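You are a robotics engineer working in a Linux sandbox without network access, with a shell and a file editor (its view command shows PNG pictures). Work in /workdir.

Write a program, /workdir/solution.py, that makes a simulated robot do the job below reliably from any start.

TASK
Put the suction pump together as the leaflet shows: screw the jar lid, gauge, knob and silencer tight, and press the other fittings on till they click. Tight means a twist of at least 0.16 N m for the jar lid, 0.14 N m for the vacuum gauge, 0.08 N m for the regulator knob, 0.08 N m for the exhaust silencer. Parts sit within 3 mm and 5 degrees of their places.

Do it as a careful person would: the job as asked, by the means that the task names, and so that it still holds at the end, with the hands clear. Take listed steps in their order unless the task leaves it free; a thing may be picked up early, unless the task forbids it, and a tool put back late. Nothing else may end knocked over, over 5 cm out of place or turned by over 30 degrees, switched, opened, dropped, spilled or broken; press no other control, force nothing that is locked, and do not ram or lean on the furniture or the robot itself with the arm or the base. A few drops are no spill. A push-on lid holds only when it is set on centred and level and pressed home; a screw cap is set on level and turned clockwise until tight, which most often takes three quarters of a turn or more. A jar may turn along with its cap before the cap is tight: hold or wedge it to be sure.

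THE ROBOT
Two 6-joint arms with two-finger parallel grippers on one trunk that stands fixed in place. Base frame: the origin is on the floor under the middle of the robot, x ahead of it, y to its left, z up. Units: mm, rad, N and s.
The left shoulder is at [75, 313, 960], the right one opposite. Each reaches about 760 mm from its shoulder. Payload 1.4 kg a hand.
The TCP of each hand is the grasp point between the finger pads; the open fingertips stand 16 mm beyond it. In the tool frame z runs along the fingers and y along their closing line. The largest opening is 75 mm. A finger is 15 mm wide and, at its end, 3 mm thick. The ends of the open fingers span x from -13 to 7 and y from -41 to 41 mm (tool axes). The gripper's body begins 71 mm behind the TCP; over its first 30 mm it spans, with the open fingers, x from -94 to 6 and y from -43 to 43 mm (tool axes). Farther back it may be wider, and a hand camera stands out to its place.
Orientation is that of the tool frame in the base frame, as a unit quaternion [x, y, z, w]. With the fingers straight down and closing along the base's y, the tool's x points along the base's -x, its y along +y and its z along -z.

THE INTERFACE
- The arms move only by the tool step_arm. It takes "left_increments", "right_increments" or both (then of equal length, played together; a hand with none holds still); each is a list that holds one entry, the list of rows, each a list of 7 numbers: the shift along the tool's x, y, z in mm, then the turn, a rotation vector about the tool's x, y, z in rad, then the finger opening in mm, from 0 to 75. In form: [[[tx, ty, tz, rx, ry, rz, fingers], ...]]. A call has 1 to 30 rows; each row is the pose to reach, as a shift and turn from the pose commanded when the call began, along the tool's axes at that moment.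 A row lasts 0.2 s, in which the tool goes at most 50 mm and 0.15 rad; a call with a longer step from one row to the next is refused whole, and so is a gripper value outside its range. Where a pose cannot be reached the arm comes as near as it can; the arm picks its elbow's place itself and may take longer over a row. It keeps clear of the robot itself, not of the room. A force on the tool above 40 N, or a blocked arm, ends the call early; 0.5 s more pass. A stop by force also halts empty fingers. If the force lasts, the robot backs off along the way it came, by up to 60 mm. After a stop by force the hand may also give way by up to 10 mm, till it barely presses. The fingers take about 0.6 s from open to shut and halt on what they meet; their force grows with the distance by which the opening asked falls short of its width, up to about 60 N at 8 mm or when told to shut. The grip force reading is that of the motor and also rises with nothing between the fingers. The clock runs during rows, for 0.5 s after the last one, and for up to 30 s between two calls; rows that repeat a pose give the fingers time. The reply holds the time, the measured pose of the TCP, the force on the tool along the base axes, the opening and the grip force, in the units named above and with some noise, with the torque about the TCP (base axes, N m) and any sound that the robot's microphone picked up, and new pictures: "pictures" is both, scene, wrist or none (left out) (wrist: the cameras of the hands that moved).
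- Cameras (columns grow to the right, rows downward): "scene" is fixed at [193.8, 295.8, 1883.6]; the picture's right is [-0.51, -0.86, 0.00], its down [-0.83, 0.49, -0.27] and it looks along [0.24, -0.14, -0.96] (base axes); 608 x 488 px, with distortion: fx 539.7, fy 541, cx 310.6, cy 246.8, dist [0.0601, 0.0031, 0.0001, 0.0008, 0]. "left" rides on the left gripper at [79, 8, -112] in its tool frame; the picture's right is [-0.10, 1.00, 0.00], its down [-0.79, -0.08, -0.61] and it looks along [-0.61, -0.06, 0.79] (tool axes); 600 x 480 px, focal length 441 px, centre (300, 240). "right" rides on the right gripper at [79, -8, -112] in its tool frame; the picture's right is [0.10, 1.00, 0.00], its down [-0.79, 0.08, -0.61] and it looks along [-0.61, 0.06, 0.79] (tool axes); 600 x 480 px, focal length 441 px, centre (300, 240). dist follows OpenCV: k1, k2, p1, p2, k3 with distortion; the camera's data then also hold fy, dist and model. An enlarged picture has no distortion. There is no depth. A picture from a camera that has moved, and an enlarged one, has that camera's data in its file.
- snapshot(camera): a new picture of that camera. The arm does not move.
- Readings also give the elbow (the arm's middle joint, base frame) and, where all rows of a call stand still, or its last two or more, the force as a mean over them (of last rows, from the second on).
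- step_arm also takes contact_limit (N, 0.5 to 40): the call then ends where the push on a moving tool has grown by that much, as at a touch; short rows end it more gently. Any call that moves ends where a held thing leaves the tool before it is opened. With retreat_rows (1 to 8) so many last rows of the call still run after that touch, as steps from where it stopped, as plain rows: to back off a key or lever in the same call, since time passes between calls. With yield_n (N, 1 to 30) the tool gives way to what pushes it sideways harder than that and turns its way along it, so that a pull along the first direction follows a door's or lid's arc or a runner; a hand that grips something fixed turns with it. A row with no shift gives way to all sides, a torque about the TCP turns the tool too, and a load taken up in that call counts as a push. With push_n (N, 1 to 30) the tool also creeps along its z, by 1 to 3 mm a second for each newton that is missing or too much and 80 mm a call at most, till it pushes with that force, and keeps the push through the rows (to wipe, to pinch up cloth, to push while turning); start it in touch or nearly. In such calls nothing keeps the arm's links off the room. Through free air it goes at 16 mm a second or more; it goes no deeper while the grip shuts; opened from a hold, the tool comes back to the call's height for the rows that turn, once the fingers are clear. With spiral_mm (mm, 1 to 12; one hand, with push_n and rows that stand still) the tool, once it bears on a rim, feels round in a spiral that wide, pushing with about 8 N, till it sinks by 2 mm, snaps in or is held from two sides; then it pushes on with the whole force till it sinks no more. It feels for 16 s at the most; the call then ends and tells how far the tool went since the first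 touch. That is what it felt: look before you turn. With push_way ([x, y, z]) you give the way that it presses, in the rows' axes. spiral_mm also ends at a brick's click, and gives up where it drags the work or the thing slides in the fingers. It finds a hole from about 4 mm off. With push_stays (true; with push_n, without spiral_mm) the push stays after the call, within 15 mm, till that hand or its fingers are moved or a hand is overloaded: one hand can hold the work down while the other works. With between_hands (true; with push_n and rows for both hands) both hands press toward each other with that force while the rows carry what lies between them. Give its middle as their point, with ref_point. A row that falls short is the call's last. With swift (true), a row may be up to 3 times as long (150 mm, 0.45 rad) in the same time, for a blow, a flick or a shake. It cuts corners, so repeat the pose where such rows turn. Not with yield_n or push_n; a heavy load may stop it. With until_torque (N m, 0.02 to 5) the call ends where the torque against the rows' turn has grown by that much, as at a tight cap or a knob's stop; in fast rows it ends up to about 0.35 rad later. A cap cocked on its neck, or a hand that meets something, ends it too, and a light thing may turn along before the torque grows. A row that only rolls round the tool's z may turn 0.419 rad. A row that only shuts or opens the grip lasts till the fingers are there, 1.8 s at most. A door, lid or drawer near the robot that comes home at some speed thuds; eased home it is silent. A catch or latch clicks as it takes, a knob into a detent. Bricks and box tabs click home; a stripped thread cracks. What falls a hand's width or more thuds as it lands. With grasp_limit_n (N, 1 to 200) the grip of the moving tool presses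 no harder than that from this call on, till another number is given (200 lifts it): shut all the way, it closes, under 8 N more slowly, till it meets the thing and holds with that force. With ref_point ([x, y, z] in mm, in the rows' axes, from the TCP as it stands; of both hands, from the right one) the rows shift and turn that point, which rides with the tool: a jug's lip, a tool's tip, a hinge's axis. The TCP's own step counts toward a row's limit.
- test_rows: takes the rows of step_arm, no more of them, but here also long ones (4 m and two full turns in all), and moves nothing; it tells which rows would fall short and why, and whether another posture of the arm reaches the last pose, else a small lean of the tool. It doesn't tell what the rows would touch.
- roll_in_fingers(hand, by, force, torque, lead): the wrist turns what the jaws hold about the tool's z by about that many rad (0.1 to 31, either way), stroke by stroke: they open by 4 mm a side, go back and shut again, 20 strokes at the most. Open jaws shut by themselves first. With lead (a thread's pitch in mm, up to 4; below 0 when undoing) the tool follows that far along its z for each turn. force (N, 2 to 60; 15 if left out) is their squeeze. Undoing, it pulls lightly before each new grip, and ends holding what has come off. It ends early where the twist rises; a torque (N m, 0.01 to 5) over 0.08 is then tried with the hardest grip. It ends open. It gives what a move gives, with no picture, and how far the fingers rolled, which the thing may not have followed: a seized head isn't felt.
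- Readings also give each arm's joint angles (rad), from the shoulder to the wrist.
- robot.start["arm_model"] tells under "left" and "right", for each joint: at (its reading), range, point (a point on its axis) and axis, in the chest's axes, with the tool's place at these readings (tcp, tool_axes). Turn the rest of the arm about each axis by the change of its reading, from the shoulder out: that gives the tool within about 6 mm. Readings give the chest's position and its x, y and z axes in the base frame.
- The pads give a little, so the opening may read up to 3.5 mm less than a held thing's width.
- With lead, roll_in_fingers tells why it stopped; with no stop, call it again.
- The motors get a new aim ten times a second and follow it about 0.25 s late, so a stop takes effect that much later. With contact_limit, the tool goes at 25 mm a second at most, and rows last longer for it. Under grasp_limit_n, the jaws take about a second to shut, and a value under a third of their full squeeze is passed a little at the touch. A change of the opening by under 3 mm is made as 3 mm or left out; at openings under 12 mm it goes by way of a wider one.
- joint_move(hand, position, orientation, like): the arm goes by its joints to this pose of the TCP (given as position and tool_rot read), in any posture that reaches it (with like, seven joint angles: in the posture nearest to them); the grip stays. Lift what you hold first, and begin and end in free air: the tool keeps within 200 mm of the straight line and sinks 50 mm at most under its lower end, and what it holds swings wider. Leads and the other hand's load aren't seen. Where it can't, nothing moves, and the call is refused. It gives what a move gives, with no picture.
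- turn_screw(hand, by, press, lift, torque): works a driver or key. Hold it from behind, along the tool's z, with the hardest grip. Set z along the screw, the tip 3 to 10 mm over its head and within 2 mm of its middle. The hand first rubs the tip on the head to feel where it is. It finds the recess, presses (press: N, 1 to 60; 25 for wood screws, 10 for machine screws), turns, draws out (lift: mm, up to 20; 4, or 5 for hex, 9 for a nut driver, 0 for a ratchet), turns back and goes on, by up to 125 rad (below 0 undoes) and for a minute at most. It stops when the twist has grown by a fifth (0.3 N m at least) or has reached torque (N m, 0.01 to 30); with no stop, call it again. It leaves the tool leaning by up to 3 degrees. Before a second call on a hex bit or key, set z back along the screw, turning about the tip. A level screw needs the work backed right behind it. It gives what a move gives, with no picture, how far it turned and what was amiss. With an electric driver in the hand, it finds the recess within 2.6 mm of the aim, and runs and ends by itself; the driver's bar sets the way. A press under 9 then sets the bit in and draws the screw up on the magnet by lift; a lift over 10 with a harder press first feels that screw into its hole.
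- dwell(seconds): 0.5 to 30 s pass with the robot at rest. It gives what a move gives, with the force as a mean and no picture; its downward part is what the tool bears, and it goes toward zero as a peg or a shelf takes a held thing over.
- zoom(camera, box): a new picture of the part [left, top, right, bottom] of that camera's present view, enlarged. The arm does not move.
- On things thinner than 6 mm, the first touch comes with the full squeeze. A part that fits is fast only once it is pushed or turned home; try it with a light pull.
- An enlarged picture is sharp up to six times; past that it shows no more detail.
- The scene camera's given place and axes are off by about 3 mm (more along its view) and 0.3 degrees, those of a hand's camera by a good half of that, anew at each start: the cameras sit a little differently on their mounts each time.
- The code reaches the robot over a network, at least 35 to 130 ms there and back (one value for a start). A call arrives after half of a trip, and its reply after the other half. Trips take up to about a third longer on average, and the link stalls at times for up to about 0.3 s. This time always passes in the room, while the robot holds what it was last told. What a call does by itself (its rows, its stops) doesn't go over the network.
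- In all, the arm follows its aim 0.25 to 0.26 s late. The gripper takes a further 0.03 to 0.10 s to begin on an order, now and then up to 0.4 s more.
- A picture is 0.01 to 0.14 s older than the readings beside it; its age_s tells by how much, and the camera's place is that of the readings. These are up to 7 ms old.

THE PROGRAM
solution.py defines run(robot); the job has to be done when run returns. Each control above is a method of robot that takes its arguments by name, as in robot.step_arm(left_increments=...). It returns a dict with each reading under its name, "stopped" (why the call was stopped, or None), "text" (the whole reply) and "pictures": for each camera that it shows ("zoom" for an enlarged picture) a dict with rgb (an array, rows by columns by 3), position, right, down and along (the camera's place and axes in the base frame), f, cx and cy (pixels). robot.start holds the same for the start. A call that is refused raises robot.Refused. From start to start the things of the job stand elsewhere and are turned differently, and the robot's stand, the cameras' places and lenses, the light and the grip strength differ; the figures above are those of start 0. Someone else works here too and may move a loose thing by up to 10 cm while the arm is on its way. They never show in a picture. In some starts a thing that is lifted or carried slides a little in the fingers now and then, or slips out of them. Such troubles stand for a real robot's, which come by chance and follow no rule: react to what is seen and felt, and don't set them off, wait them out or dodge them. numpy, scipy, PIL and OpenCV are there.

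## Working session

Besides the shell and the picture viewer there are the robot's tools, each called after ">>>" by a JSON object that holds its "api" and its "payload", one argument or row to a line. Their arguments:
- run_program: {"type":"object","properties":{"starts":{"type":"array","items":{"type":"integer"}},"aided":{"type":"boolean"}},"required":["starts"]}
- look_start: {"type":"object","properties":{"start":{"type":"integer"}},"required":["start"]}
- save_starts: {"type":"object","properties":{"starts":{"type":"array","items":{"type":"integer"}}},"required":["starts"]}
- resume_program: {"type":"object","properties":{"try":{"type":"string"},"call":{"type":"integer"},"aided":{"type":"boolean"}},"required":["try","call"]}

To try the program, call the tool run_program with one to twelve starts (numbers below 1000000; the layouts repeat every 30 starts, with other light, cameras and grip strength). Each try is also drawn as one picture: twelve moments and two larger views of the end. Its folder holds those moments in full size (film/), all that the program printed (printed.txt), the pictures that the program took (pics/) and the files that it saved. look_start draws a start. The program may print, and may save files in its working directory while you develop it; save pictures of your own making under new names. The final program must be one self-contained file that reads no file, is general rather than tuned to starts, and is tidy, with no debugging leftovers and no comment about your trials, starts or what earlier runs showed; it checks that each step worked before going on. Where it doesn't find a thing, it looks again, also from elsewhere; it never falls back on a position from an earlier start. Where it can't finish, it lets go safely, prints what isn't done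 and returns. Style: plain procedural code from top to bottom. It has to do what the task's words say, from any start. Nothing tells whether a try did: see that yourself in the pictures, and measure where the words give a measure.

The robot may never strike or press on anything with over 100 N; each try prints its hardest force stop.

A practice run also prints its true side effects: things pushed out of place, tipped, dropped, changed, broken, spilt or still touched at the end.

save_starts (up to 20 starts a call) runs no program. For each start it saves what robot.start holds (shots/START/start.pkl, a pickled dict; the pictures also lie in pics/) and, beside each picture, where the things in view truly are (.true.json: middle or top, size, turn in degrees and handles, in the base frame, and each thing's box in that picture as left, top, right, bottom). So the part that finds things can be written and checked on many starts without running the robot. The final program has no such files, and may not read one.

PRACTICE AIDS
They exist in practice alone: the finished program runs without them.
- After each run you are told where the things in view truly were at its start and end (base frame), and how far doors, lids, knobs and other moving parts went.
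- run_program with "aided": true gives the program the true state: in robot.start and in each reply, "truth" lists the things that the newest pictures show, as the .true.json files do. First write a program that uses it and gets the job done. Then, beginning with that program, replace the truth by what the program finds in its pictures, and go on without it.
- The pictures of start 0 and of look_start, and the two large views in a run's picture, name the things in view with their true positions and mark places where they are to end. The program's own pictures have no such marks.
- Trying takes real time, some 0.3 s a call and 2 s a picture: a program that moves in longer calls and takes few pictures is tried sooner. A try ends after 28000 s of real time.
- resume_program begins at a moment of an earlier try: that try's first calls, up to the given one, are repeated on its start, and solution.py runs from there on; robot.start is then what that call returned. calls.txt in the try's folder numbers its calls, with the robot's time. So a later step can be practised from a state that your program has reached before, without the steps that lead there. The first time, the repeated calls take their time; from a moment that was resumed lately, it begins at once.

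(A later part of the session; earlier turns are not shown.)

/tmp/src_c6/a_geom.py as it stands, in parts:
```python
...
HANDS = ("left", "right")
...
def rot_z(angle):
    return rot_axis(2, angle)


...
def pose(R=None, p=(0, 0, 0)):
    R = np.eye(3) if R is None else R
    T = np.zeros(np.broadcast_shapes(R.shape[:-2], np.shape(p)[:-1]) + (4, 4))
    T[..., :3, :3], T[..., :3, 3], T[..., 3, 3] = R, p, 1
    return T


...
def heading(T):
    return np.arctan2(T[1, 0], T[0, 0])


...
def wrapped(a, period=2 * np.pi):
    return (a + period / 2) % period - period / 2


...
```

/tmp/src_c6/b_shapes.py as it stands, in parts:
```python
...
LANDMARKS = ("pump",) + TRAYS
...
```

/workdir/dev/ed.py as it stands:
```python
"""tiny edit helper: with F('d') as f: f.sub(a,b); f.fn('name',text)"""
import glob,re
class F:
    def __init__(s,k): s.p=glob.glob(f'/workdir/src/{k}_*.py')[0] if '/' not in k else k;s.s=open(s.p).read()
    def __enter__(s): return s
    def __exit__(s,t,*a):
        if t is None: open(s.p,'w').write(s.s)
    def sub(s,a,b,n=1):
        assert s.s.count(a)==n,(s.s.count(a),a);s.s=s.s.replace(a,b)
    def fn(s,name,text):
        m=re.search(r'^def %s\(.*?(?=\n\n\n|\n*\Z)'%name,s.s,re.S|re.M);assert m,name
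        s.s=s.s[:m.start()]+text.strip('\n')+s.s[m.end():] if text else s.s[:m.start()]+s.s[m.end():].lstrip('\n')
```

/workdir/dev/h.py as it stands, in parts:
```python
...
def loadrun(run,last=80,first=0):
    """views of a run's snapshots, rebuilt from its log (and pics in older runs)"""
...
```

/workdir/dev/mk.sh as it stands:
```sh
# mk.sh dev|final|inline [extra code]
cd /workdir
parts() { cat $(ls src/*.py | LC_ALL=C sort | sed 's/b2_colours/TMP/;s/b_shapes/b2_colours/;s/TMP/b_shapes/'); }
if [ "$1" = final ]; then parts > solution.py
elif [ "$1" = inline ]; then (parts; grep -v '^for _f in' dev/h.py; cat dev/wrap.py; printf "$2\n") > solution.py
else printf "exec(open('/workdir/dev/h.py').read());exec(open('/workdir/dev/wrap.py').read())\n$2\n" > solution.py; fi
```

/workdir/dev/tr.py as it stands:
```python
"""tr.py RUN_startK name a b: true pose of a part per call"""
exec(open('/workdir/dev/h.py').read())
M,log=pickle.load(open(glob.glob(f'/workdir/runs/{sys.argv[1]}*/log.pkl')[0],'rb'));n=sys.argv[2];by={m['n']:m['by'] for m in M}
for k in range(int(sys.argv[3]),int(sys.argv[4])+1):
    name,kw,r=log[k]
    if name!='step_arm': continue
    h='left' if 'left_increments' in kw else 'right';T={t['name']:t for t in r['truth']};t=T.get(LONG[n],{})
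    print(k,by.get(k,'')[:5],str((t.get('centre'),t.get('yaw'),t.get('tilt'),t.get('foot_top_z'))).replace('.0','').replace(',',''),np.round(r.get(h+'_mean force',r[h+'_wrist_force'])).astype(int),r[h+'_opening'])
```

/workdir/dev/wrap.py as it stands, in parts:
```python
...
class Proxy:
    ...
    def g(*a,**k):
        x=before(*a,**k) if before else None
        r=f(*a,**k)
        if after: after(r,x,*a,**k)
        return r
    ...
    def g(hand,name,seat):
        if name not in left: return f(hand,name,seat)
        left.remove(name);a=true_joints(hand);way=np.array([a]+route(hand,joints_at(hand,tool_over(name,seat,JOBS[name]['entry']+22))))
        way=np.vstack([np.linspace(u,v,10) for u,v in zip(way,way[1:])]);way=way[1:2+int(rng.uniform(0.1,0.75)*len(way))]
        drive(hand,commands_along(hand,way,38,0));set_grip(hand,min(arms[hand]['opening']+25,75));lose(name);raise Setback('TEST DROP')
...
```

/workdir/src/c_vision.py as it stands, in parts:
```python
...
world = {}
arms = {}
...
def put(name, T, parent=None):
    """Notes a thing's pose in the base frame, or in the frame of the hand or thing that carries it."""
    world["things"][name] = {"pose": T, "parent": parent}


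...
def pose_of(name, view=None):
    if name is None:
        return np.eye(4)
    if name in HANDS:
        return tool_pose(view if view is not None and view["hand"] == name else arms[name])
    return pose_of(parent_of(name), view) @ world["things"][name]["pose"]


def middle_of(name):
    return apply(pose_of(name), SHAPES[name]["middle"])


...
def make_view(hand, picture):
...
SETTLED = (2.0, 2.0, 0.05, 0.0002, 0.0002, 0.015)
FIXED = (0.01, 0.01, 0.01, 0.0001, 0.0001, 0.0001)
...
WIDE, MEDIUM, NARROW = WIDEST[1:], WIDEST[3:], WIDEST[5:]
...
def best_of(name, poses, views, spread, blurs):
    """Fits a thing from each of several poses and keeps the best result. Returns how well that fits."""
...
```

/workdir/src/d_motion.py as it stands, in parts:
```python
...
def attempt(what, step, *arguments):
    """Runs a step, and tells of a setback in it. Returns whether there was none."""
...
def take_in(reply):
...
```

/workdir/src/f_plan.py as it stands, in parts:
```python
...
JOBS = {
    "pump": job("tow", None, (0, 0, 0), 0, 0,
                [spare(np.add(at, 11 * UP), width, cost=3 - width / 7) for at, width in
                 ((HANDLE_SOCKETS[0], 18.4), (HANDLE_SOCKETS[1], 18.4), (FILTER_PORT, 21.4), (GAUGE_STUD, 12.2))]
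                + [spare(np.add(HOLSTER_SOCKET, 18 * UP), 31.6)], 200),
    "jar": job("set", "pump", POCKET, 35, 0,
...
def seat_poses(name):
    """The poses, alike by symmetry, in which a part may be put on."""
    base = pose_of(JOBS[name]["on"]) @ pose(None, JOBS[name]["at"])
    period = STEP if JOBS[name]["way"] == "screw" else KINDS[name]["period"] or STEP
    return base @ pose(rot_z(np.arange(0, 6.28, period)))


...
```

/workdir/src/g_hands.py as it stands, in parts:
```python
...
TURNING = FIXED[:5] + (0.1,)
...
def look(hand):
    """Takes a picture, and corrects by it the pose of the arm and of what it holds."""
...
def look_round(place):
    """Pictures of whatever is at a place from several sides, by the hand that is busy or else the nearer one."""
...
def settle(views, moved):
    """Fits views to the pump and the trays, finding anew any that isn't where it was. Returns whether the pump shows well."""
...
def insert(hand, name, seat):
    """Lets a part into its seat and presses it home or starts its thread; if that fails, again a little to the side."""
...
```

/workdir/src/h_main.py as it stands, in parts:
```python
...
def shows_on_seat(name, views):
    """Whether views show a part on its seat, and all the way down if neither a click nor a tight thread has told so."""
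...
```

View /workdir/v/a.png

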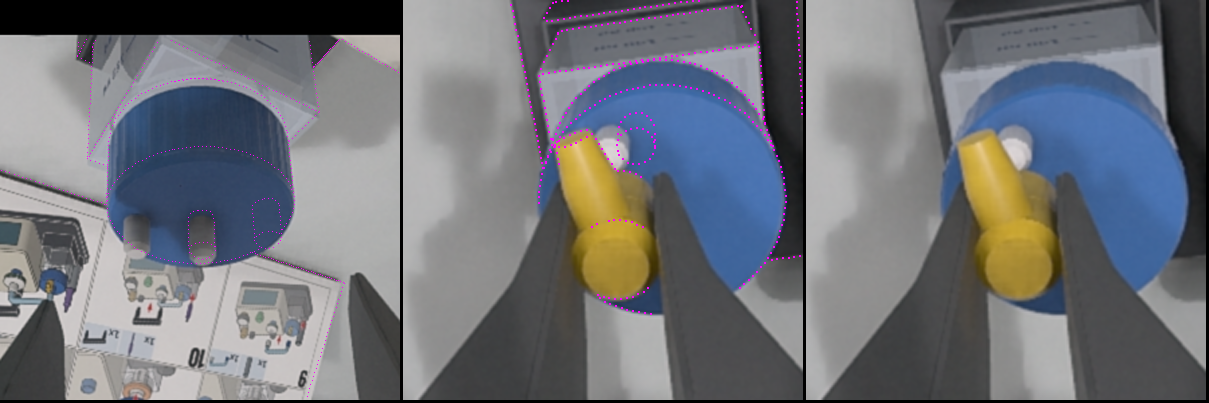

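```bash
cd /workdir && sed -n 1,345p src/c_vision.py
```

```text
# ---------------------------------------------------------------- what is known about the scene

world = {}
arms = {}

# Each arm's calibration: its joints' offsets, play and sag, the camera's place on the hand, the arm's on the trunk.
OFFSET, PLAY, SAG, MOUNT, ROOT = (slice(6 * k, 6 * k + 6) for k in range(5))
CALIBRATION_SPREAD = np.array([0.006, 0.015, 0.02, 0.06, 0.04, 0.06] + [0.002] * 6 + [1e-6, 0.003, 0.004, 0.012, 0.012, 0.003]
                              + [2.5] * 3 + [0.003] * 3 + [12, 6, 4, 0.005, 0.012, 1e-6])
JOINT_SPREAD = np.array([0.003, 0.002, 0.002, 0.003, 0.003, 0.004])


def root_error(hand):
    root = pose(None, shoulder(hand))
    return nudged(root, arms[hand]["calibration"][ROOT]) @ inverse(root)


def mount(hand):
    return nudged(CAMERA_MOUNT[hand], arms[hand]["calibration"][MOUNT])


def weight_levers(hand, q):
    """The lever of the gripper's weight about each joint, in metres."""
    T, hinges, axes = chain(hand, q)
    return -np.cross(axes, hinges[5] + 60 * T[:3, 2] - hinges)[:, 2] / 1000


def joint_error(state):
    """True less read joint angles, for an arm as it stands or as it stood for a picture."""
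    calibration = arms[state["hand"]]["calibration"]
    return calibration[OFFSET] + calibration[PLAY] * state["lag"] + calibration[SAG] * state["levers"] + state["error"]


def tool_pose(state):
    return root_error(state["hand"]) @ forward(state["hand"], state["q"] + joint_error(state))


def camera_pose(state):
    return tool_pose(state) @ mount(state["hand"])


def put(name, T, parent=None):
    """Notes a thing's pose in the base frame, or in the frame of the hand or thing that carries it."""
    world["things"][name] = {"pose": T, "parent": parent}


def parent_of(name):
    return world["things"][name]["parent"] if name in world["things"] else None


def pose_of(name, view=None):
    if name is None:
        return np.eye(4)
    if name in HANDS:
        return tool_pose(view if view is not None and view["hand"] == name else arms[name])
    return pose_of(parent_of(name), view) @ world["things"][name]["pose"]


def middle_of(name):
    return apply(pose_of(name), SHAPES[name]["middle"])


def pass_to(name, parent):
    put(name, inverse(pose_of(parent)) @ pose_of(name), parent)


def floor_height(points):
    """The height of the table, tray floor or pump under each point."""
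    height = np.full(np.shape(points)[:-1], TABLE_Z)
    for name, k in (("jar tray", 0), ("jar tray", 3), ("fittings tray", 0), ("pump", 0), ("pump", 1)):
        if name in world["things"]:
            box = SHAPES[name]["bulk"][k]
            over = (np.abs(apply(inverse(pose_of(name)), points) - box[:3])[..., :2] < box[3:5]).all(-1)
            height = np.where(over, TABLE_Z + box[2] + box[5], height)
    return height


# ---------------------------------------------------------------- pictures and outlines


def colour_features(rgb):
    logs = np.log(rgb + 12)
    return np.stack([logs[..., 0] - logs[..., 1], logs[..., 2] - logs[..., 1], logs.mean(-1)], -1)


def likeness(features, colour, slack):
    """How well balanced pixel colours suit a colour class, from 0 to 1."""
    model = COLOURS[colour].astype(np.float32)
    return 1 / (1 + (((features - model[..., :3]) ** 2 / (model[..., 3:] ** 2 + slack ** 2)).sum(-1) / 9) ** 2)


def project(view, points):
    return points[..., :2] / np.maximum(points[..., 2:], 1) * view["f"] + view["c"]


def sample(layer, uv, outside=0):
    """Values of a picture-sized layer at the nearest pixels."""
    u, v = np.rint(uv[..., 0]).astype(int), np.rint(uv[..., 1]).astype(int)
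    rows, columns = layer.shape[:2]
    inside = (u >= 3) & (v >= 3) & (u < columns - 3) & (v < rows - 3)
    return np.where(inside, layer[np.clip(v, 0, rows - 1), np.clip(u, 0, columns - 1)], outside)


def make_view(hand, picture):
    arm = arms[hand]
    view = {key: np.copy(arm[key]) for key in ("q", "lag", "levers")}
    view.update(hand=hand, error=np.zeros(6), f=picture["f"], c=np.array([picture["cx"], picture["cy"]]) - 0.5,
                fingers=hand_shape(max(arm["opening"], 0)),
                image=cv2.GaussianBlur(picture["rgb"].astype(np.float32), (0, 0), 0.7) * arm["gain"])
    hidden = np.zeros(view["image"].shape[:2], np.uint8)
    for quad in project(view, apply(inverse(mount(hand)), view["fingers"]["quads"])):
        cv2.fillPoly(hidden, [np.rint(quad).astype(np.int32)], 1)
    view["clear"] = cv2.dilate(hidden, np.ones((9, 9), np.uint8)) == 0
    return view


def copies(views):
    """The views again, for a fit that is to leave their cameras' places as they are."""
    return [{**view, "error": view["error"].copy()} for view in views]


def balance_colours(hand, views):
    """Scales a camera's colours so that the lit table reads as a neutral 100."""
    grid = np.stack(np.meshgrid(np.arange(320, 720, 8), np.arange(-500, 600, 8), [TABLE_Z]), -1).reshape(-1, 3)
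    pixels = []
    for view in views:
        uv = project(view, apply(inverse(camera_pose(view)), grid))
        u, v = np.rint(uv[sample(view["clear"], uv, False)]).astype(int).T
        pixels.append(view["image"][v, u])
    pixels = np.concatenate(pixels)
    features = colour_features(pixels)
    kept = (np.abs(features[:, :2]).max(1) < 0.28) & (features[:, 2] > np.percentile(features[:, 2], 40))
    for reach in (0.1, 0.06, 0.04):
        kept &= np.linalg.norm(features[:, :2] - np.median(features[kept, :2], 0), axis=1) < reach
    gain = (100 / np.percentile(pixels[kept], 60, axis=0)).astype(np.float32)
    arms[hand]["gain"] = arms[hand]["gain"] * gain
    for view in views:
        view["image"] *= gain


def solids_in(view, without=()):
    """The known things as (shape, pose) in a view's camera frame."""
    to_camera = inverse(camera_pose(view))
    solids = [(SHAPES[name], to_camera @ pose_of(name, view)) for name in world["things"] if name not in without]
    other = OTHER[view["hand"]]
    return solids + ([(hand_shape(arms[other]["opening"]), to_camera @ pose_of(other))] if held_by(other) else [])


def cast(solids, rays):
    """Depth, colour class and surface normal of what each ray meets first; near ties go to the first solid."""
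    depth, colour, normal = np.full(len(rays), 1e9), np.full(len(rays), BARE), np.zeros((len(rays), 3))
    directions = unit(rays)
    for number, (solid, T) in enumerate(solids):
        near = np.flatnonzero(np.linalg.norm(np.cross(directions, apply(T, solid["middle"])), axis=1) < solid["radius"])
        if not len(near):
            continue
        quads, normals = apply(T, solid["quads"]), solid["normals"] @ T[:3, :3].T
        planes = (normals * quads[:, 0]).sum(1)
        for first, last in solid["groups"]:
            corners, chosen = quads[first:last].reshape(-1, 3), near
            if corners[:, 2].min() > 5:
                flat = corners[:, :2] / corners[:, 2:]
                chosen = near[((rays[near, :2] >= flat.min(0)) & (rays[near, :2] <= flat.max(0))).all(1)]
            if not len(chosen):
                continue
            faces = first + np.flatnonzero(planes[first:last] < 0)
            sides = np.cross(quads[faces], np.roll(quads[faces], -1, 1))
            within = rays[chosen] @ sides[:, 0].T <= 1e-9
            for k in (1, 2, 3):
                within &= rays[chosen] @ sides[:, k].T <= 1e-9
            ray, face = np.nonzero(within)
            ray, face = chosen[ray], faces[face]
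            reach = planes[face] / ((normals[face] * rays[ray]).sum(1) - 1e-12) + 2.5 * (number > 0)
            order = np.argsort(-reach)
            order = order[(reach[order] > 5) & (reach[order] < depth[ray[order]])]
            ray, face = ray[order], face[order]
            depth[ray], colour[ray], normal[ray] = reach[order], solid["colour"][face], normals[face]
    return depth, colour, normal


def outline(view, solid, T, others, spacing=3.0, masked=True):
    """Points on the visible edges of a shape at pose T in the camera frame, with the colours on their two sides."""
    facing = ((inverse(T)[:3, 3] - solid["quads"][:, 0]) * solid["normals"]).sum(1) > 0
    first, second = facing[solid["faces"]].T
    a, b = apply(T, solid["a"]), apply(T, solid["b"])
    edge = np.flatnonzero(((first != second) | (first & second & solid["sharp"])) & (a[:, 2] > 20) & (b[:, 2] > 20))
    along = project(view, b[edge]) - project(view, a[edge])
    spans = np.minimum(np.linalg.norm(along, axis=1), 1500) + 1e-9
    ends = np.cumsum(spans)
    marks = np.arange(spacing / 2, spans.sum() - 1e-6, spacing)
    k = np.searchsorted(ends, marks)
    edge, share = edge[k], 1 - (ends[k] - marks) / spans[k]
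    points = a[edge] + (b[edge] - a[edge]) * share[:, None]
    line = {"edge": edge, "share": share, "points": points, "uv": project(view, points),
            "out": unit(along[k, ::-1] * (-1, 1)) * np.where(first[edge], 1, -1)[:, None],
            "face": np.where(first[edge], solid["faces"][edge, 0], solid["faces"][edge, 1])}
    kept = sample(view["clear"] | (not masked), line["uv"], False)
    line = {key: value[kept] for key, value in line.items()}
    rays = line["points"] / line["points"][:, 2:]
    rays[:, :2] += line["out"] * 1e-5
    depth, line["outer"], normal = cast([(solid, T)] + others, rays)
    line["inner"] = solid["colour"][line["face"]]
    up = camera_pose(view)[2, :3]
    slope = np.where(depth < 1e9, normal @ up, 1) - solid["normals"][line["face"]] @ T[:3, :3].T @ up
    kept = (depth > line["points"][:, 2] - 0.5) & ((line["inner"] != line["outer"]) | (np.abs(slope) > 0.5))
    return {key: value[kept] for key, value in line.items()}


def edge_candidates(view, line, reach):
    """Offsets of picture edges across each outline point, weighted by contrast and by the colours beside them."""
    steps = np.arange(-reach - 3, reach + 4)
    profile = 0
    for aside in (-1.3, 0, 1.3):
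        uv = (line["uv"] + aside * line["out"][:, ::-1] * (1, -1))[:, None] + line["out"][:, None] * steps[:, None]
        profile = profile + cv2.remap(view["image"], uv.astype(np.float32), None, cv2.INTER_LINEAR,
                                      borderMode=cv2.BORDER_REPLICATE) / 3
    slope = np.linalg.norm(profile[:, 3:-1] - profile[:, 1:-3], axis=2)
    before, here, after = slope[:, :-2], slope[:, 1:-1], slope[:, 2:]
    peak = (here >= before) & (here > after)
    offsets = steps[3:-3] + np.where(peak, (before - after) / (2 * (before + after - 2 * here) - 1e-9), 0)
    contrast = here / (profile[:, 3:-3].mean(2) + 20)
    features = colour_features(profile)
    inner, outer = (likeness(features, line[side][:, None], 0.025) for side in ("inner", "outer"))
    suits = np.maximum(inner[:, :-6], inner[:, 1:-5]) * (0.3 + 0.7 * np.maximum(outer[:, 5:-1], outer[:, 6:]))
    return offsets, peak * suits * contrast ** 3 / (contrast ** 3 + 0.11 ** 3)


# ---------------------------------------------------------------- fitting shapes to pictures

RESTING = (100, 100, 0.3, 0.004, 0.004, 1.0)
LEANING = (10, 10, 2, 0.04, 0.04, 0.3)
TUMBLED = (10, 10, 10, 0.3, 0.3, 0.5)
STANDING = (30, 30, 0.05, 0.0002, 0.0002, 0.1)
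SETTLED = (2.0, 2.0, 0.05, 0.0002, 0.0002, 0.015)
FIXED = (0.01, 0.01, 0.01, 0.0001, 0.0001, 0.0001)
WIDEST = (40, 24, 15, 9, 5, 3, 1.6, 1)
WIDE, MEDIUM, NARROW = WIDEST[1:], WIDEST[3:], WIDEST[5:]
SCATTERED = (16, 1.6, 1)


def leverage(points, pulls, axes, origin):
    """How the edge offsets change with a shift along given axes and a turn about them at an origin."""
    return np.c_[pulls @ axes, np.cross(points - origin, pulls) @ axes]


def sensitivities(view, name, line, calibrate):
    """For each unknown that moves this outline in this view, how it does so."""
    hand, camera, inside = view["hand"], camera_pose(view), line["points"]
    pulls = np.c_[line["out"], -(line["out"] * inside[:, :2]).sum(1) / inside[:, 2]] * view["f"] / inside[:, 2:]
    points, pulls = apply(camera, inside), pulls @ camera[:3, :3].T
    effects = {}
    while name in world["things"]:
        effects[name] = leverage(points, pulls, pose_of(parent_of(name), view)[:3, :3],
                                 apply(pose_of(name, view), SHAPES[name]["middle"]))
        name = parent_of(name)
    _, hinges, axes = chain(hand, view["q"] + joint_error(view))
    joints = -(np.cross(points[:, None] - apply(root_error(hand), hinges), pulls[:, None]) * axes).sum(2) * (name != hand)
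    effects[id(view["error"])] = joints
    if calibrate:
        effects[hand] = np.c_[joints, joints * view["lag"], joints * view["levers"],
                              -leverage(points, pulls, tool_pose(view)[:3, :3], camera[:3, 3]),
                              -leverage(points, pulls, np.eye(3), shoulder(hand)) * (name != hand)]
    return effects


def edge_pulls(block, step, blur):
    """How strongly each picture edge draws the points of an outline, once the unknowns have changed by a step."""
    moved = block["effect"] @ step[block["slot"]]
    return block["weights"] * np.exp(-0.5 * ((block["offsets"] - moved[:, None]) / blur) ** 2)


def improved(blocks, stiffness, present, step, blurs):
    """The step of the unknowns that the edges draw toward, from a first guess."""
    for blur in blurs:
        normal, right = np.diag(stiffness), -stiffness * present
        for block in blocks:
            slot, effect, pulls = block["slot"], block["effect"], edge_pulls(block, step, blur)
            total = pulls.sum(1) + 1e-9
            trust = total / (total + 0.2) / (1 + 0.5 * blur ** 2)
            normal[np.ix_(slot, slot)] += effect.T @ (effect * trust[:, None])
            right[slot] += effect.T @ (trust * (pulls * block["offsets"]).sum(1) / total)
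        step = np.linalg.solve(normal, right)
    return step


def best_step(blocks, stiffness, present):
    """Improves the most promising of many random steps, so that a shadow's edge isn't taken for a thing's."""
    steps = 2 * world["random"].normal(size=(3000, len(present))) / np.sqrt(stiffness) - present
    promise = 0
    for block in blocks:
        response = np.log(0.03 + cv2.GaussianBlur(block["weights"], (17, 1), 2.5))
        width = response.shape[1]
        moved = np.rint(block["effect"] @ steps[:, block["slot"]].T).astype(int) + width // 2
        promise += np.take_along_axis(response, np.clip(moved, 0, width - 1), 1).sum(0)
    steps = [improved(blocks, stiffness, present, step, (3, 3, 2, 2, 1.6, 1.6, 1, 1)) for step in steps[np.argsort(-promise)[:120]]]
    steps += [improved(blocks, stiffness, present, 0 * present, np.repeat(WIDEST[k:], 4)) for k in (2, 3, 4, 5)]
    merits = [sum(np.log(0.2 + edge_pulls(block, step, 1).max(1)).sum() for block in blocks) for step in steps]
    return steps[np.argmax(merits - 0.4 * (present + steps) ** 2 @ stiffness)]


def fit(views, spreads, blurs=MEDIUM, calibrate=False, steady=False):
    """Moves the named things, each within its spread, and the cameras until outlines and pictures agree.

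    Returns for each thing the share of its outline that the pictures bear out, and the number of points in view.
    """
    if not views:
        return {name: (0, 0) for name in spreads}
    priors = {**spreads, **{id(view["error"]): JOINT_SPREAD / (8 if steady else 1) for view in views}}
    values = {**{name: np.zeros(6) for name in spreads}, **{id(view["error"]): view["error"] for view in views}}
    if calibrate:
        priors.update({hand: CALIBRATION_SPREAD for hand in HANDS})
        values.update({hand: arms[hand]["calibration"] for hand in HANDS})
    ends = np.cumsum([len(spread) for spread in priors.values()])
    slots = {key: np.arange(end - len(priors[key]), end) for key, end in zip(priors, ends)}
    stiffness = 1 / np.concatenate(list(priors.values())) ** 2
    begun = {name: world["things"][name]["pose"] @ pose(None, SHAPES[name]["middle"]) for name in spreads}
    origin = np.concatenate([values[key] for key in priors]) * steady
    for blur in blurs:
        blocks = []
        for view in views:
            to_camera = inverse(camera_pose(view))
            lines = {name: outline(view, SHAPES[name], to_camera @ pose_of(name, view), solids_in(view, [name]),
                                   3 if name in PARTS else 5 + blur / 2) for name in spreads}
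            if calibrate:
                line = outline(view, view["fingers"], inverse(mount(view["hand"])), [], 8, masked=False)
                tips = (apply(mount(view["hand"]), line["points"])[:, 2] > -30) & (line["outer"] != BLACK)
                lines[view["hand"]] = {key: value[tips] for key, value in line.items()}
            for name, line in lines.items():
                if len(line["uv"]) > 3:
                    effects = {key: effect for key, effect in sensitivities(view, name, line, calibrate).items() if key in slots}
                    offsets, weights = edge_candidates(view, line, int(2.2 * (min(blur, 4) if name in HANDS else blur) + 2))
                    blocks.append({"name": name, "slot": np.concatenate([slots[key] for key in effects]),
                                   "effect": np.hstack(list(effects.values())), "offsets": offsets, "weights": weights})
        present = np.concatenate([values[key] for key in priors]) - origin
        if blocks and blur == SCATTERED[0]:
            step = best_step(blocks, stiffness, present)
        else:
            step = improved(blocks, stiffness, present, 0 * present, [blur] * 5)
        for key, slot in slots.items():
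            values[key] += step[slot]
        for name, T in begun.items():
            moved = nudged(T, values[name])
            if name in PARTS and not KINDS[name]["period"]:
                moved[:3, :3] = T[:3, :3] if name == "ball" else swing(T[:3, 2], moved[:3, 2]) @ T[:3, :3]
```

```bash
cd /workdir && python dev/tr.py 036_start33 wand 551 567; python dev/tr.py 036_start37 wand 786 801; grep -A12 "== wand right" runs/036_start33/o.txt runs/036_start37/o.txt -h | cut -c1-110; sed -n 345,390p src/c_vision.py
```

```text
551 trim ([584 -230 813] -87 0 [744 882]) [ 0  0 -1] 41.2
552 set_g ([584 -230 813] -87 1 [744 882]) [0 0 0] 14.0
553 glide ([583 -230 856] -87 0 [787 926]) [-1  0 -2] 14.0
554 trave ([592 194 945] -38 1 [876 1014]) [-6 -4  0] 14.0
556 glide ([585 195 901] -38 2 [832 970]) [3 3 0] 14.0
558 trim ([584 196 903] -37 1 [834 972]) [ 3  1 -2] 14.0
559 trim ([584 197 905] -37 1 [836 974]) [ 2  2 -1] 14.0
560 trim ([585 198 913] -37 1 [844 982]) [ 2  2 -1] 14.0
561 trim ([586 198 915] -37 1 [846 984]) [1 0 0] 14.0
562 glide ([587 198 901] -38 1 [832 970]) [ 2  1 -1] 14.0
563 glide ([588 197 836] -39 1 [767 905]) [0 0 1] 14.0
564 bear ([587 197 833] -39 1 [764 902]) [2 2 9] 14.0
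565 bear ([587 197 833] -39 1 [764 902]) [0 0 2] 14.0
566 set_g ([585 194 833] -38 4 [764 902]) [0 0 0] 26.0
567 glide ([585 193 833] -36 4 [764 902]) [ 3  3 -1] 26.0
786 trim ([509 -341 813] -92 0 [744 882]) [ 0  0 -1] 41.0
787 set_g ([509 -340 813] -92 0 [744 882]) [-1  0  0] 14.1
788 glide ([508 -340 852] -92 0 [783 921]) [ 0  0 -2] 14.1
789 trave ([486 -56 936] -69 0 [867 1005]) [-3 -1 -1] 14.1
791 glide ([485 -53 917] -68 0 [848 986]) [2 1 1] 14.1
793 trim ([486 -53 917] -68 0 [848 986]) [1 0 1] 14.1
794 trim ([488 -54 917] -73 1 [848 986]) [3 2 0] 14.1
795 trim ([488 -54 917] -74 1 [848 986]) [ 0  0 -1] 14.1
796 glide ([486 -53 895] -69 1 [826 964]) [3 2 0] 14.1
797 glide ([486 -52 833] -69 1 [764 902]) [ 0 -1  2] 14.1
798 bear ([486 -52 833] -68 1 [764 902]) [0 0 8] 14.1
799 bear ([486 -52 833] -68 1 [764 902]) [0 0 3] 14.1
800 set_g ([486 -54 833] -68 3 [764 902]) [-1 -1  0] 36.0
801 glide ([486 -54 833] -68 3 [764 902]) [4 2 1] 36.0
1222 #553 == wand right
1226 #555 look r pump 0.00/0 held 0.80/167 d[-1 -5  2] tilt 1/1 e1
1229 #557 look r pump 0.00/0 held 0.74/170 d[-1 -7  0] tilt 3/2 e8
1234 #561 trim [ 4.9  5.9 17.7] -> [0.7 0.3 3.9] 0.8deg 4
1240 #563 lead_in True [ 0.7 -1.3  3. ] F [-0. -0.  1.]
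1241 #564 bear 11 [-2.9 -4.7 -5.4] 1.5deg F [2. 2. 9.]
1243 #565 bear 0 [ 0.  -2.1  0.3] 0.5deg F [-0.  0.  2.]
1247 #567 == wand holster
1247 #568 look r pump 0.35/74 d[0 0 0] tilt 0/4 e9
   seat wand 0.83  d[0 0 0] tilt 0/4
1247 #568 == handle None
1247 #568 grasp right 3 90 18 hand over
1253 #570 look r pump 0.00/0 d[2 0 1] tilt 87/88 e8
--
1548 #788 == wand right
1552 #790 look r pump 0.00/0 held 0.52/189 d[-1  0  1] tilt 1/0 e7
1554 #792 look r pump 0.00/0 held 0.60/184 d[-1  0  1] tilt 1/0 e8
1558 #795 trim [ 3.4 -0.1  1.7] -> [ 0.2 -0.   1.1] 0.6deg 3
1564 #797 lead_in True [-1.3  0.4 -0.2] F [ 0. -1.  2.]
1566 #798 bear 11 [-3.  -1.  -1.2] 0.4deg F [-0.  0.  8.]
1567 #799 bear 0 [-1.   0.7 -0.1] 0.1deg F [-0.  0.  3.]
1570 #801 == wand holster
1570 #802 look r pump 0.24/57 d[0 1 0] tilt 0/3 e10
   seat wand 0.66  d[0 1 0] tilt 0/3
1570 #802 == handle None
1570 #802 grasp right 0 20 0 None
1574 #804 look r pump 0.65/137 d[-3 -3 -1] tilt 3/3 e2
                moved[:3, :3] = T[:3, :3] if name == "ball" else swing(T[:3, 2], moved[:3, 2]) @ T[:3, :3]
            world["things"][name]["pose"] = moved @ pose(None, -SHAPES[name]["middle"])
    support = {name: np.concatenate([[]] + [edge_pulls(block, step, blur).max(1) for block in blocks if block["name"] == name])
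               for name in spreads}
    return {name: (borne.sum() / (len(borne) + 3), len(borne)) for name, borne in support.items()}


# ---------------------------------------------------------------- searching for things


def unclaimed(view, without):
    """The pixels that neither the fingers nor known things cover."""
    mask = view["clear"].astype(np.uint8)
    for solid, T in solids_in(view, without):
        for first, last in solid["groups"]:
            corners = apply(T, solid["quads"][first:last, 0])
            if corners[:, 2].min() > 20:
                cv2.fillConvexPoly(mask, cv2.convexHull(np.rint(project(view, corners)).astype(np.int32)), 0)
    return mask


def evidence(view, name):
    """For each colour of a thing, a picture that is positive where it shows, negative where not and 0 where hidden."""
    features = colour_features(cv2.GaussianBlur(view["image"], (0, 0), 1.2))
    open_to_view = unclaimed(view, TRAYS + (name,))
    ground = {colour: likeness(features, colour, 0.004) for colour in (BARE, TEAL)}
    layers = {}
    for colour in set(SHAPES[name]["colour"]):
        own = likeness(features, colour, 0.004)
        rival = sum(value for other, value in ground.items() if other != colour)
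        layers[colour] = (own / (own + rival + 0.2) - 0.42) * open_to_view
    return layers


def work_area(points, border):
    """Whether points lie among the trays and the pump, or within a border beside or behind them."""
    corners = np.concatenate([apply(pose_of(name), SHAPES[name]["corners"]) for name in LANDMARKS])[:, :2]
    ways = circle(1, 48)[:, :2]
    limits = (corners @ ways.T).max(0) + border * np.clip(1.2 + ways[:, 0], 0, 1)
    inside = (points[..., :2] @ ways.T < limits).all(-1)
    if "leaflet" in world["things"]:
        local = apply(inverse(pose_of("leaflet")), points)
        inside &= (np.abs(local[..., 0]) > 215) | (local[..., 1] < -100)
    return inside
```

```bash
cd /workdir && sed -n 403,498p src/c_vision.py; grep -n TURNING src/*.py dev/*.py
```

```text
def coverage(view, layers, name, T, shifts):
    """For each shift of a thing from pose T, how much more its colours show within its outline than around it."""
    solid, to_camera = SHAPES[name], inverse(camera_pose(view))
    middle = apply(to_camera @ T, solid["middle"])
    span = np.linspace(-1.1, 1.1, 19) * solid["radius"] / middle[2]
    rays = np.stack(np.meshgrid(span, span, [0]), -1).reshape(-1, 3) + middle / middle[2]
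    depth, colour, _ = cast([(solid, to_camera @ T)], rays)
    around = colour == BARE
    uv = project(view, rays * np.where(around, middle[2], depth)[:, None] + (shifts @ to_camera[:3, :3].T)[:, None])
    within = sum(sample(layer, uv[:, colour == c]).sum(1) for c, layer in layers.items())
    return within - 0.5 * (~around).sum() * sample(layers[telling_colour(name, T[:3, :3])], uv[:, around][:, ::3]).mean(1)


def best_views(views, point, count):
    """The nearest views in which a point is not behind the fingers."""
    seen = [(view, apply(inverse(camera_pose(view)), point)) for view in views]
    seen = [(view, inside) for view, inside in seen if inside[2] > 50 and sample(view["clear"], project(view, inside), False)]
    return [view for view, inside in sorted(seen, key=lambda item: length(item[1]))[:count]]


def guesses(name, views):
    """Likely poses of a thing, best first, from where its colours lie in the views."""
    solid, kind = SHAPES[name], KINDS[name]
    layers = {id(view): evidence(view, name) for view in views}
    cells = np.stack(np.meshgrid(np.arange(130, 900, 5.0), np.arange(-620, 760, 5.0), [0]), -1)[:, :, 0]
    floor, allowed = (floor_height(cells), work_area(cells, 130)) if name in PARTS else (TABLE_Z, 1)
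    span = np.linspace(-1, 1, 13) * (6 + 0.4 * solid["radius"])
    shifts = np.stack(np.meshgrid(span, span, [0]), -1).reshape(-1, 3)
    found = []
    for R in kind["rests"]:
        colour = telling_colour(name, R)
        core = R @ solid["quads"][solid["colour"] == colour].mean((0, 1))
        cells[..., 2] = floor + core[2] - (solid["corners"] @ R[2]).min()
        votes = [sample(layers[id(view)][colour], project(view, apply(inverse(camera_pose(view)), cells))) for view in views]
        votes = (np.sum(votes, 0) - 0.4) / (np.count_nonzero(votes, 0) + 1)
        spot, around = (cv2.GaussianBlur(np.maximum(votes + 0.25, 0) ** 2, (0, 0), solid["radius"] / k) for k in (14, 5))
        votes = (spot - 0.7 * around) * allowed
        period = 2 * np.pi if R[2, 2] < 0.999 else kind["period"]
        yaws = np.linspace(0, period, int(period * min(solid["radius"], 70) / 12) + 1, endpoint=False)
        for _ in range(5 if colour == WHITE else 3):
            if votes.max() < 0.002:
                break
            peak = cells.reshape(-1, 3)[votes.argmax()].copy()
            votes[(np.linalg.norm((cells - peak)[..., :2], axis=2) < solid["radius"] + 10) | (votes < votes.max() / 8)] = 0
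            near = best_views(views, peak, 4 if name in PARTS else 12)
            trials = [resting_pose(name, rot_z(yaw) @ R, peak - rot_z(yaw) @ (core - R @ solid["middle"])) for yaw in yaws]
            scores = np.array([sum((coverage(view, layers[id(view)], name, T, shifts) for view in near), np.zeros(len(shifts)))
                               for T in trials]) / (len(near) + 1)
            best = scores.max(1)
            tops = np.flatnonzero((best >= np.roll(best, 1)) & (best >= np.roll(best, -1)) & (best > 0))
            found += [(best[k], shifted(trials[k], shifts[scores[k].argmax()])) for k in tops[np.argsort(-best[tops])[:2]]]
    return [T for score, T in sorted(found, key=lambda item: -item[0]) if score > 0.25 * max(score for score, _ in found)]


def best_of(name, poses, views, spread, blurs):
    """Fits a thing from each of several poses and keeps the best result. Returns how well that fits."""
    parent, results = parent_of(name), []
    for T in poses:
        put(name, inverse(pose_of(parent)) @ T, parent)
        share = fit(copies(views), {name: spread}, blurs, steady=True)[name][0]
        results.append((share, world["things"][name]["pose"]))
    share, T = max(results, key=lambda result: result[0])
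    put(name, T, parent)
    return share


def locate(name, views):
    """Fits a loose part from about the right pose; it leans only if that fits better. Returns how well it fits."""
    views = copies(best_views(views, middle_of(name), 4))
    share, count = fit(views, {name: RESTING}, steady=True)[name]
    resting = pose_of(name)
    leaning = fit(views, {name: LEANING}, NARROW, steady=True)[name][0] if len(views) > 1 and share > 0.15 else 0
    if leaning < share + (0 if name in ("pipe", "handle") else 0.12):
        put(name, resting)
    return max(share, leaning) * count / (count + 10)


def find(name, views, fallen=False):
    """Searches the views for a loose part and notes where it is; a fallen one may lie anyhow. Returns whether it was found."""
    world["things"].pop(name, None)
    results = []
    for T in guesses(name, views)[:12]:
        put(name, T)
        trials = [(locate(name, views), pose_of(name))]
        near = best_views(views, middle_of(name), 4)
        if fallen and len(near) > 2 and trials[0][0] > 0.08:
            trials.append((best_of(name, [T, pose_of(name)], near, TUMBLED, WIDE) - 0.08, pose_of(name)))
        del world["things"][name]
        results += [(share, T) for share, T in trials if clearance(np.c_[[apply(T, SHAPES[name]["middle"])], 0], TRAYS) > 5]
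        if len(results) > 2 + 4 * fallen and max(share for share, _ in results) > KINDS[name]["proof"] + 0.15:
            break
    share, T = max(results, key=lambda item: item[0], default=(0, None))
    if share > KINDS[name]["proof"]:
        put(name, T)
    return name in world["things"]
src/g_hands.py:8:TURNING = FIXED[:5] + (0.1,)
src/g_hands.py:13:    fitted = {name: TURNING if name == "lid" else FIXED for name in world["fitted"]}
src/h_main.py:20:        best_of(name, seat_poses(name), views, TURNING, NARROW)
```

```bash
cd /workdir && cat > /tmp/e.py <<'EOF'
import sys;sys.path.insert(0,'/workdir/dev')
from ed import F
with F('g') as f:
    f.sub("TURNING = FIXED[:5] + (0.1,)","TURNING = (0.7, 0.7, 0.7, 0.005, 0.005, 0.2)")
    f.sub('''    fitted = {name: TURNING if name == "lid" else FIXED for name in world["fitted"]}
    return {**dict.fromkeys(LANDMARKS, SETTLED), **fitted}''','''    return {**dict.fromkeys(LANDMARKS, SETTLED), **dict.fromkeys(world["fitted"], FIXED)}''')
with F('h') as f:
    f.sub('''    if name == "lid":
        best_of(name, seat_poses(name), views, TURNING, NARROW)
''','')
    f.fn('check_seat','''
def measure_turn(name, views):
    """Notes how far round a tightened part has come to rest."""
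    best_of(name, seat_poses(name), views, TURNING, NARROW)
    seat = pose(None, JOBS[name]["at"])
    put(name, seat @ pose(rot_z(heading(world["things"][name]["pose"]))), JOBS[name]["on"])


def check_seat(hand, name):
    """Looks at a part that has been put on, from several sides if one won't do. Returns whether it sits as it should."""
    if name != "lid" and shows_on_seat(name, [look(hand)]):
        return True
    views = look_round(middle_of(name))
    settle(views, None)
    if name == "lid":
        measure_turn(name, views)
    return shows_on_seat(name, views)
''')
EOF
python /tmp/e.py; cat > /tmp/a.py <<'EOF'
exec(open('/workdir/dev/h.py').read())
for run,a,b,k in (('036_start33',505,512,504),('036_start37',730,741,0)):
    L=pickle.load(open(f'/workdir/runs/{run}/looks.pkl','rb'))
    k=k or max(n for n in L if n<a+3)
    truth,views=loadrun(run,b,a);g={h:arms[h]['gain'] for h in HANDS}
    v,_,(w,ar),n,tr=L[k];world.update(w);arms.update(ar)
    for v in views: v['image']*=arms[v['hand']]['gain']/g[v['hand']]
    t0=time.time();settle(views,None)
    for vs in [views]+[[v] for v in views]:
        measure_turn('lid',vs)
        print(run,len(vs),'%.1f'%np.degrees(wrapped(heading(pose_of('lid'))-heading(pose_of('pump'))-np.radians(tr['jar lid']['yaw']-tr['pump unit']['yaw']))),'%.0f'%(time.time()-t0))
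EOF
python /tmp/a.py 2>&1 | grep -v Warn | tail -20
```

```text
Traceback (most recent call last):
  File "/tmp/a.py", line 5, in <module>
    truth,views=loadrun(run,b,a);g={h:arms[h]['gain'] for h in HANDS}
                ~~~~~~~^^^^^^^^^
  File "<string>", line 111, in loadrun
  File "/workdir/src/c_vision.py", line 131, in balance_colours
    pixels = np.concatenate(pixels)
ValueError: need at least one array to concatenate
```

```bash
cd /workdir && cat >> dev/h.py <<'EOF'
def at_call(run,first,last):
    """state of the last checkpoint up to call first, and the views taken in calls first..last"""
    d=glob.glob(f'/workdir/runs/{run}*')[0];M,log=pickle.load(open(d+'/log.pkl','rb'))
    k=max(n for n in (int(f.split('cp_')[1][:-4]) for f in glob.glob(d+'/cp_*.pkl')) if n<=first)
    (w,a),_,truth=pickle.load(open(f'{d}/cp_{k}.pkl','rb'));world.clear();world.update(w);arms.update(a);views=[]
    for n in range(k+1,last+1):
        name,kw,r=log[n]
        for t in r.get('truth',[]): truth[t['name']]=t
        if name!='snapshot': take_in(r)
        elif n>=first: views.append(make_view(kw['camera'],r['pictures'][kw['camera']]));views[-1]['n']=n
    return truth,views
EOF
cat > /tmp/a.py <<'EOF'
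exec(open('/workdir/dev/h.py').read())
for run,a,b in (('036_start33',505,512),('036_start37',733,741)):
    tr,views=at_call(run,a,b)
    t0=time.time();settle(views,None)
    for vs in [views]+[[v] for v in views]:
        measure_turn('lid',vs)
        print(run,len(vs),'%.1f'%np.degrees(wrapped(heading(pose_of('lid'))-heading(pose_of('pump'))-np.radians(tr['jar lid']['yaw']-tr['pump unit']['yaw']))),'%.0f'%(time.time()-t0))
EOF
python /tmp/a.py 2>&1 | grep -v Warn | tail -20
```

```text
036_start33 4 0.8 4
036_start33 1 -45.1 4
036_start33 1 -1.1 5
036_start33 1 133.1 5
036_start33 1 11.8 6
036_start37 4 -1.5 3
036_start37 1 48.4 4
036_start37 1 -2.9 4
036_start37 1 0.2 4
036_start37 1 -0.8 5
```

```bash
cd /workdir && cat > /tmp/e.py <<'EOF'
import sys;sys.path.insert(0,'/workdir/dev')
from ed import F
with F('h') as f:
    f.fn('measure_turn','''
def inspect(name):
    """Pictures of a part on its seat from several sides; of the lid they also tell how far round it has come to rest."""
    views = look_round(middle_of(name))
    settle(views, None)
    if name == "lid":
        best_of(name, seat_poses(name), views, TURNING, NARROW)
        put(name, pose(rot_z(heading(world["things"][name]["pose"])), JOBS[name]["at"]), JOBS[name]["on"])
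    return views
''')
    f.fn('check_seat','''
def check_seat(hand, name):
    """Looks at a part that has been put on, from several sides if one won't do. Returns whether it sits as it should."""
    return (name != "lid" and shows_on_seat(name, [look(hand)])) or shows_on_seat(name, inspect(name))
''')
    f.sub('''            attempt("backing off", recover)
    if parent_of''','''            attempt("backing off", recover)
            if name == "elbow":
                attempt("lid", inspect, "lid")
    if parent_of''')
EOF
python /tmp/e.py; bash dev/mk.sh inline && python -c "import solution"
```

```text
(no output)
```

>>> {"api": "run_program", "payload": {
  "starts": [38,31,35,36],
  "aided": true
}}

```text
start 38: the program ran to its end; ended at 1137 s after 527 calls; force stops 0; side effects: none; picture: runs/037_start38/film.png
truly, at the start (base frame, mm): pump unit middle [404.0, 151.0, 799.0], turned 36.0 degrees; collection jar middle [421.0, 553.0, 794.0], turned -93.0 degrees; float cage middle [445.0, 405.0, 768.0], turned 74.0 degrees; float ball middle [316.0, 393.0, 753.0], turned -93.0 degrees; jar gasket middle [321.0, 478.0, 756.0], turned -93.0 degrees; wand holster middle [530.0, 361.0, 783.0], turned -147.0 degrees; suction wand middle [457.0, -238.0, 813.0], turned -90.0 degrees; jar lid middle [321.0, 558.0, 764.0], turned -93.0 degrees; patient elbow middle [222.0, 424.0, 757.0], turned -93.0 degrees; bacteria filter middle [310.0, -78.0, 767.0], turned 84.0 degrees; link pipe middle [368.0, -270.0, 766.0], turned 59.0 degrees; vacuum gauge middle [412.0, -62.0, 759.0], turned 12.0 degrees; regulator knob middle [417.0, -172.0, 758.0], turned -34.0 degrees; exhaust silencer middle [276.0, -161.0, 756.0], turned 12.0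 degrees; carrying handle middle [502.0, -126.0, 775.0], turned -45.0 degrees; jar tray middle [326.0, 478.0, 752.0], turned -93.0 degrees
truly, at the end (base frame, mm): pump unit middle [404.0, 151.0, 799.0], turned 36.0 degrees; collection jar middle [333.0, 99.0, 810.0], turned -143.0 degrees; wand holster middle [282.0, 128.0, 802.0], turned 176.0 degrees; suction wand middle [283.0, 128.0, 833.0], turned -38.0 degrees; jar lid middle [333.0, 99.0, 870.0], turned 4.0 degrees; patient elbow middle [334.0, 73.0, 889.0], turned 2.0 degrees; bacteria filter middle [400.0, 148.0, 867.0], turned 123.0 degrees; link pipe middle [367.0, 124.0, 900.0], turned 37.0 degrees; vacuum gauge middle [511.0, 178.0, 858.0], turned 50.0 degrees; regulator knob middle [464.0, 134.0, 857.0], turned 2.0 degrees; exhaust silencer middle [476.0, 235.0, 863.0], turned 67.0 degrees; carrying handle middle [404.0, 226.0, 877.0], turned 36.0 degrees; jar tray middle [326.0, 477.0, 752.0], turned -93.0 degrees

start 31: the program ran to its end; ended at 1502 s after 703 calls; force stops 0; side effects: none; picture: runs/037_start31/film.png
truly, at the start (base frame, mm): pump unit middle [488.0, 46.0, 799.0], turned 144.0 degrees; collection jar middle [596.0, 397.0, 794.0], turned -113.0 degrees; float cage middle [581.0, 309.0, 768.0], turned 79.0 degrees; float ball middle [498.0, 265.0, 753.0], turned -90.0 degrees; jar gasket middle [498.0, 350.0, 756.0], turned -90.0 degrees; wand holster middle [687.0, 375.0, 783.0], turned 67.0 degrees; suction wand middle [615.0, -339.0, 813.0], turned -84.0 degrees; jar lid middle [493.0, 430.0, 764.0], turned -90.0 degrees; patient elbow middle [402.0, 290.0, 757.0], turned -90.0 degrees; bacteria filter middle [465.0, -260.0, 767.0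], turned 140.0 degrees; link pipe middle [404.0, -248.0, 768.0], turned -84.0 degrees; vacuum gauge middle [554.0, -253.0, 759.0], turned 28.0 degrees; regulator knob middle [538.0, -370.0, 758.0], turned 169.0 degrees; exhaust silencer middle [453.0, -324.0, 756.0], turned 158.0 degrees; carrying handle middle [639.0, -173.0, 775.0], turned -7.0 degrees; fittings tray middle [506.0, -266.0, 762.0], turned -84.0 degrees
truly, at the end (base frame, mm): pump unit middle [488.0, 46.0, 799.0], turned 144.0 degrees; collection jar middle [559.0, -6.0, 810.0], turned -125.0 degrees; wand holster middle [547.0, -64.0, 802.0], turned 47.0 degrees; suction wand middle [546.0, -63.0, 833.0], turned -59.0 degrees; jar lid middle [559.0, -6.0, 870.0], turned 23.0 degrees; patient elbow middle [569.0, -31.0, 889.0], turned 20.0 degrees; bacteria filter middle [492.0, 43.0, 867.0], turned -134.0 degrees; link pipe middle [526.0, 19.0, 900.0], turned 144.0 degrees; vacuum gauge middle [431.0, 140.0, 858.0], turned 78.0 degrees; regulator knob middle [487.0, 109.0, 857.0], turned -135.0 degrees; exhaust silencer middle [387.0, 90.0, 863.0], turned -24.0 degrees; carrying handle middle [416.0, 24.0, 877.0], turned -36.0 degrees; jar tray middle [502.0, 350.0, 752.0], turned -90.0 degrees

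start 35: the program ran to its end; ended at 1579 s after 792 calls; force stops 0; side effects: none; picture: runs/037_start35/film.png
truly, at the start (base frame, mm): pump unit middle [518.0, 47.0, 799.0], turned 18.0 degrees; collection jar middle [527.0, 337.0, 794.0], turned 34.0 degrees; float cage middle [645.0, 234.0, 764.0], turned 175.0 degrees; float ball middle [439.0, 260.0, 753.0], turned -92.0 degrees; jar gasket middle [443.0, 345.0, 756.0], turned -92.0 degrees; wand holster middle [626.0, 292.0, 783.0], turned -173.0 degrees; suction wand middle [551.0, -322.0, 813.0], turned -86.0 degrees; jar lid middle [441.0, 425.0, 764.0], turned -92.0 degrees; patient elbow middle [344.0, 289.0, 757.0], turned -92.0 degrees; bacteria filter middle [461.0, -268.0, 767.0], turned 162.0 degrees; link pipe middle [304.0, -252.0, 766.0], turned -115.0 degrees; vacuum gauge middle [388.0, -258.0, 759.0], turned -56.0 degrees; regulator knob middle [483.0, -359.0, 758.0], turned 18.0 degrees; exhaust silencer middle [360.0, -157.0, 757.0], turned -25.0 degrees; carrying handle middle [587.0, -162.0, 775.0], turned -118.0 degrees; fittings tray middle [446.0, -244.0, 762.0], turned -86.0 degrees
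truly, at the end (base frame, mm): pump unit middle [518.0, 47.0, 799.0], turned 18.0 degrees; collection jar middle [434.0, 20.0, 810.0], turned 18.0 degrees; float cage middle [435.0, 19.0, 848.0], turned 130.0 degrees; wand holster middle [395.0, 64.0, 802.0], turned 131.0 degrees; suction wand middle [396.0, 64.0, 833.0], turned -38.0 degrees; jar lid middle [434.0, 20.0, 870.0], turned 34.0 degrees; bacteria filter middle [513.0, 46.0, 867.0], turned -134.0 degrees; link pipe middle [474.0, 33.0, 900.0], turned 18.0 degrees; vacuum gauge middle [628.0, 39.0, 858.0], turned 11.0 degrees; regulator knob middle [569.0, 12.0, 857.0], turned 67.0 degrees; exhaust silencer middle [613.0, 104.0, 863.0], turned -21.0 degrees; carrying handle middle [542.0, 118.0, 877.0], turned 18.0 degrees; jar tray middle [447.0, 345.0, 752.0], turned -92.0 degrees; fittings tray middle [446.0, -244.0, 762.0], turned -86.0 degrees

start 36: the program ran to its end; ended at 1289 s after 609 calls; force stops 0; side effects: none; picture: runs/037_start36/film.png
truly, at the start (base frame, mm): pump unit middle [484.0, 79.0, 799.0], turned 173.0 degrees; collection jar middle [596.0, 481.0, 794.0], turned -90.0 degrees; float cage middle [671.0, 360.0, 764.0], turned -154.0 degrees; jar gasket middle [501.0, 401.0, 756.0], turned -90.0 degrees; wand holster middle [689.0, 282.0, 783.0], turned -169.0 degrees; suction wand middle [601.0, -289.0, 813.0], turned -84.0 degrees; jar lid middle [496.0, 481.0, 764.0], turned -90.0 degrees; patient elbow middle [404.0, 342.0, 757.0], turned -90.0 degrees; bacteria filter middle [492.0, -283.0, 767.0], turned -43.0 degrees; link pipe middle [408.0, -236.0, 752.0], turned 3.0 degrees; vacuum gauge middle [506.0, -184.0, 759.0], turned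 -171.0 degrees; regulator knob middle [427.0, -153.0, 758.0], turned 97.0 degrees; exhaust silencer middle [559.0, -314.0, 756.0], turned -33.0 degrees; carrying handle middle [601.0, -124.0, 775.0], turned 21.0 degrees; fittings tray middle [492.0, -215.0, 762.0], turned -84.0 degrees; jar tray middle [506.0, 401.0, 752.0], turned -90.0 degrees
truly, at the end (base frame, mm): pump unit middle [484.0, 79.0, 799.0], turned 173.0 degrees; collection jar middle [572.0, 68.0, 810.0], turned -97.0 degrees; float cage middle [571.0, 69.0, 848.0], turned -176.0 degrees; wand holster middle [589.0, 12.0, 802.0], turned -146.0 degrees; suction wand middle [590.0, 11.0, 833.0], turned -59.0 degrees; jar lid middle [572.0, 68.0, 870.0], turned 53.0 degrees; patient elbow middle [593.0, 52.0, 889.0], turned 52.0 degrees; bacteria filter middle [489.0, 78.0, 867.0], turned -22.0 degrees; link pipe middle [530.0, 73.0, 900.0], turned 173.0 degrees; vacuum gauge middle [388.0, 133.0, 858.0], turned -134.0 degrees; regulator knob middle [453.0, 133.0, 857.0], turned 128.0 degrees; exhaust silencer middle [374.0, 68.0, 863.0], turned -159.0 degrees; carrying handle middle [432.0, 25.0, 877.0], turned -7.0 degrees; jar tray middle [505.0, 401.0, 752.0], turned -90.0 degrees
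```

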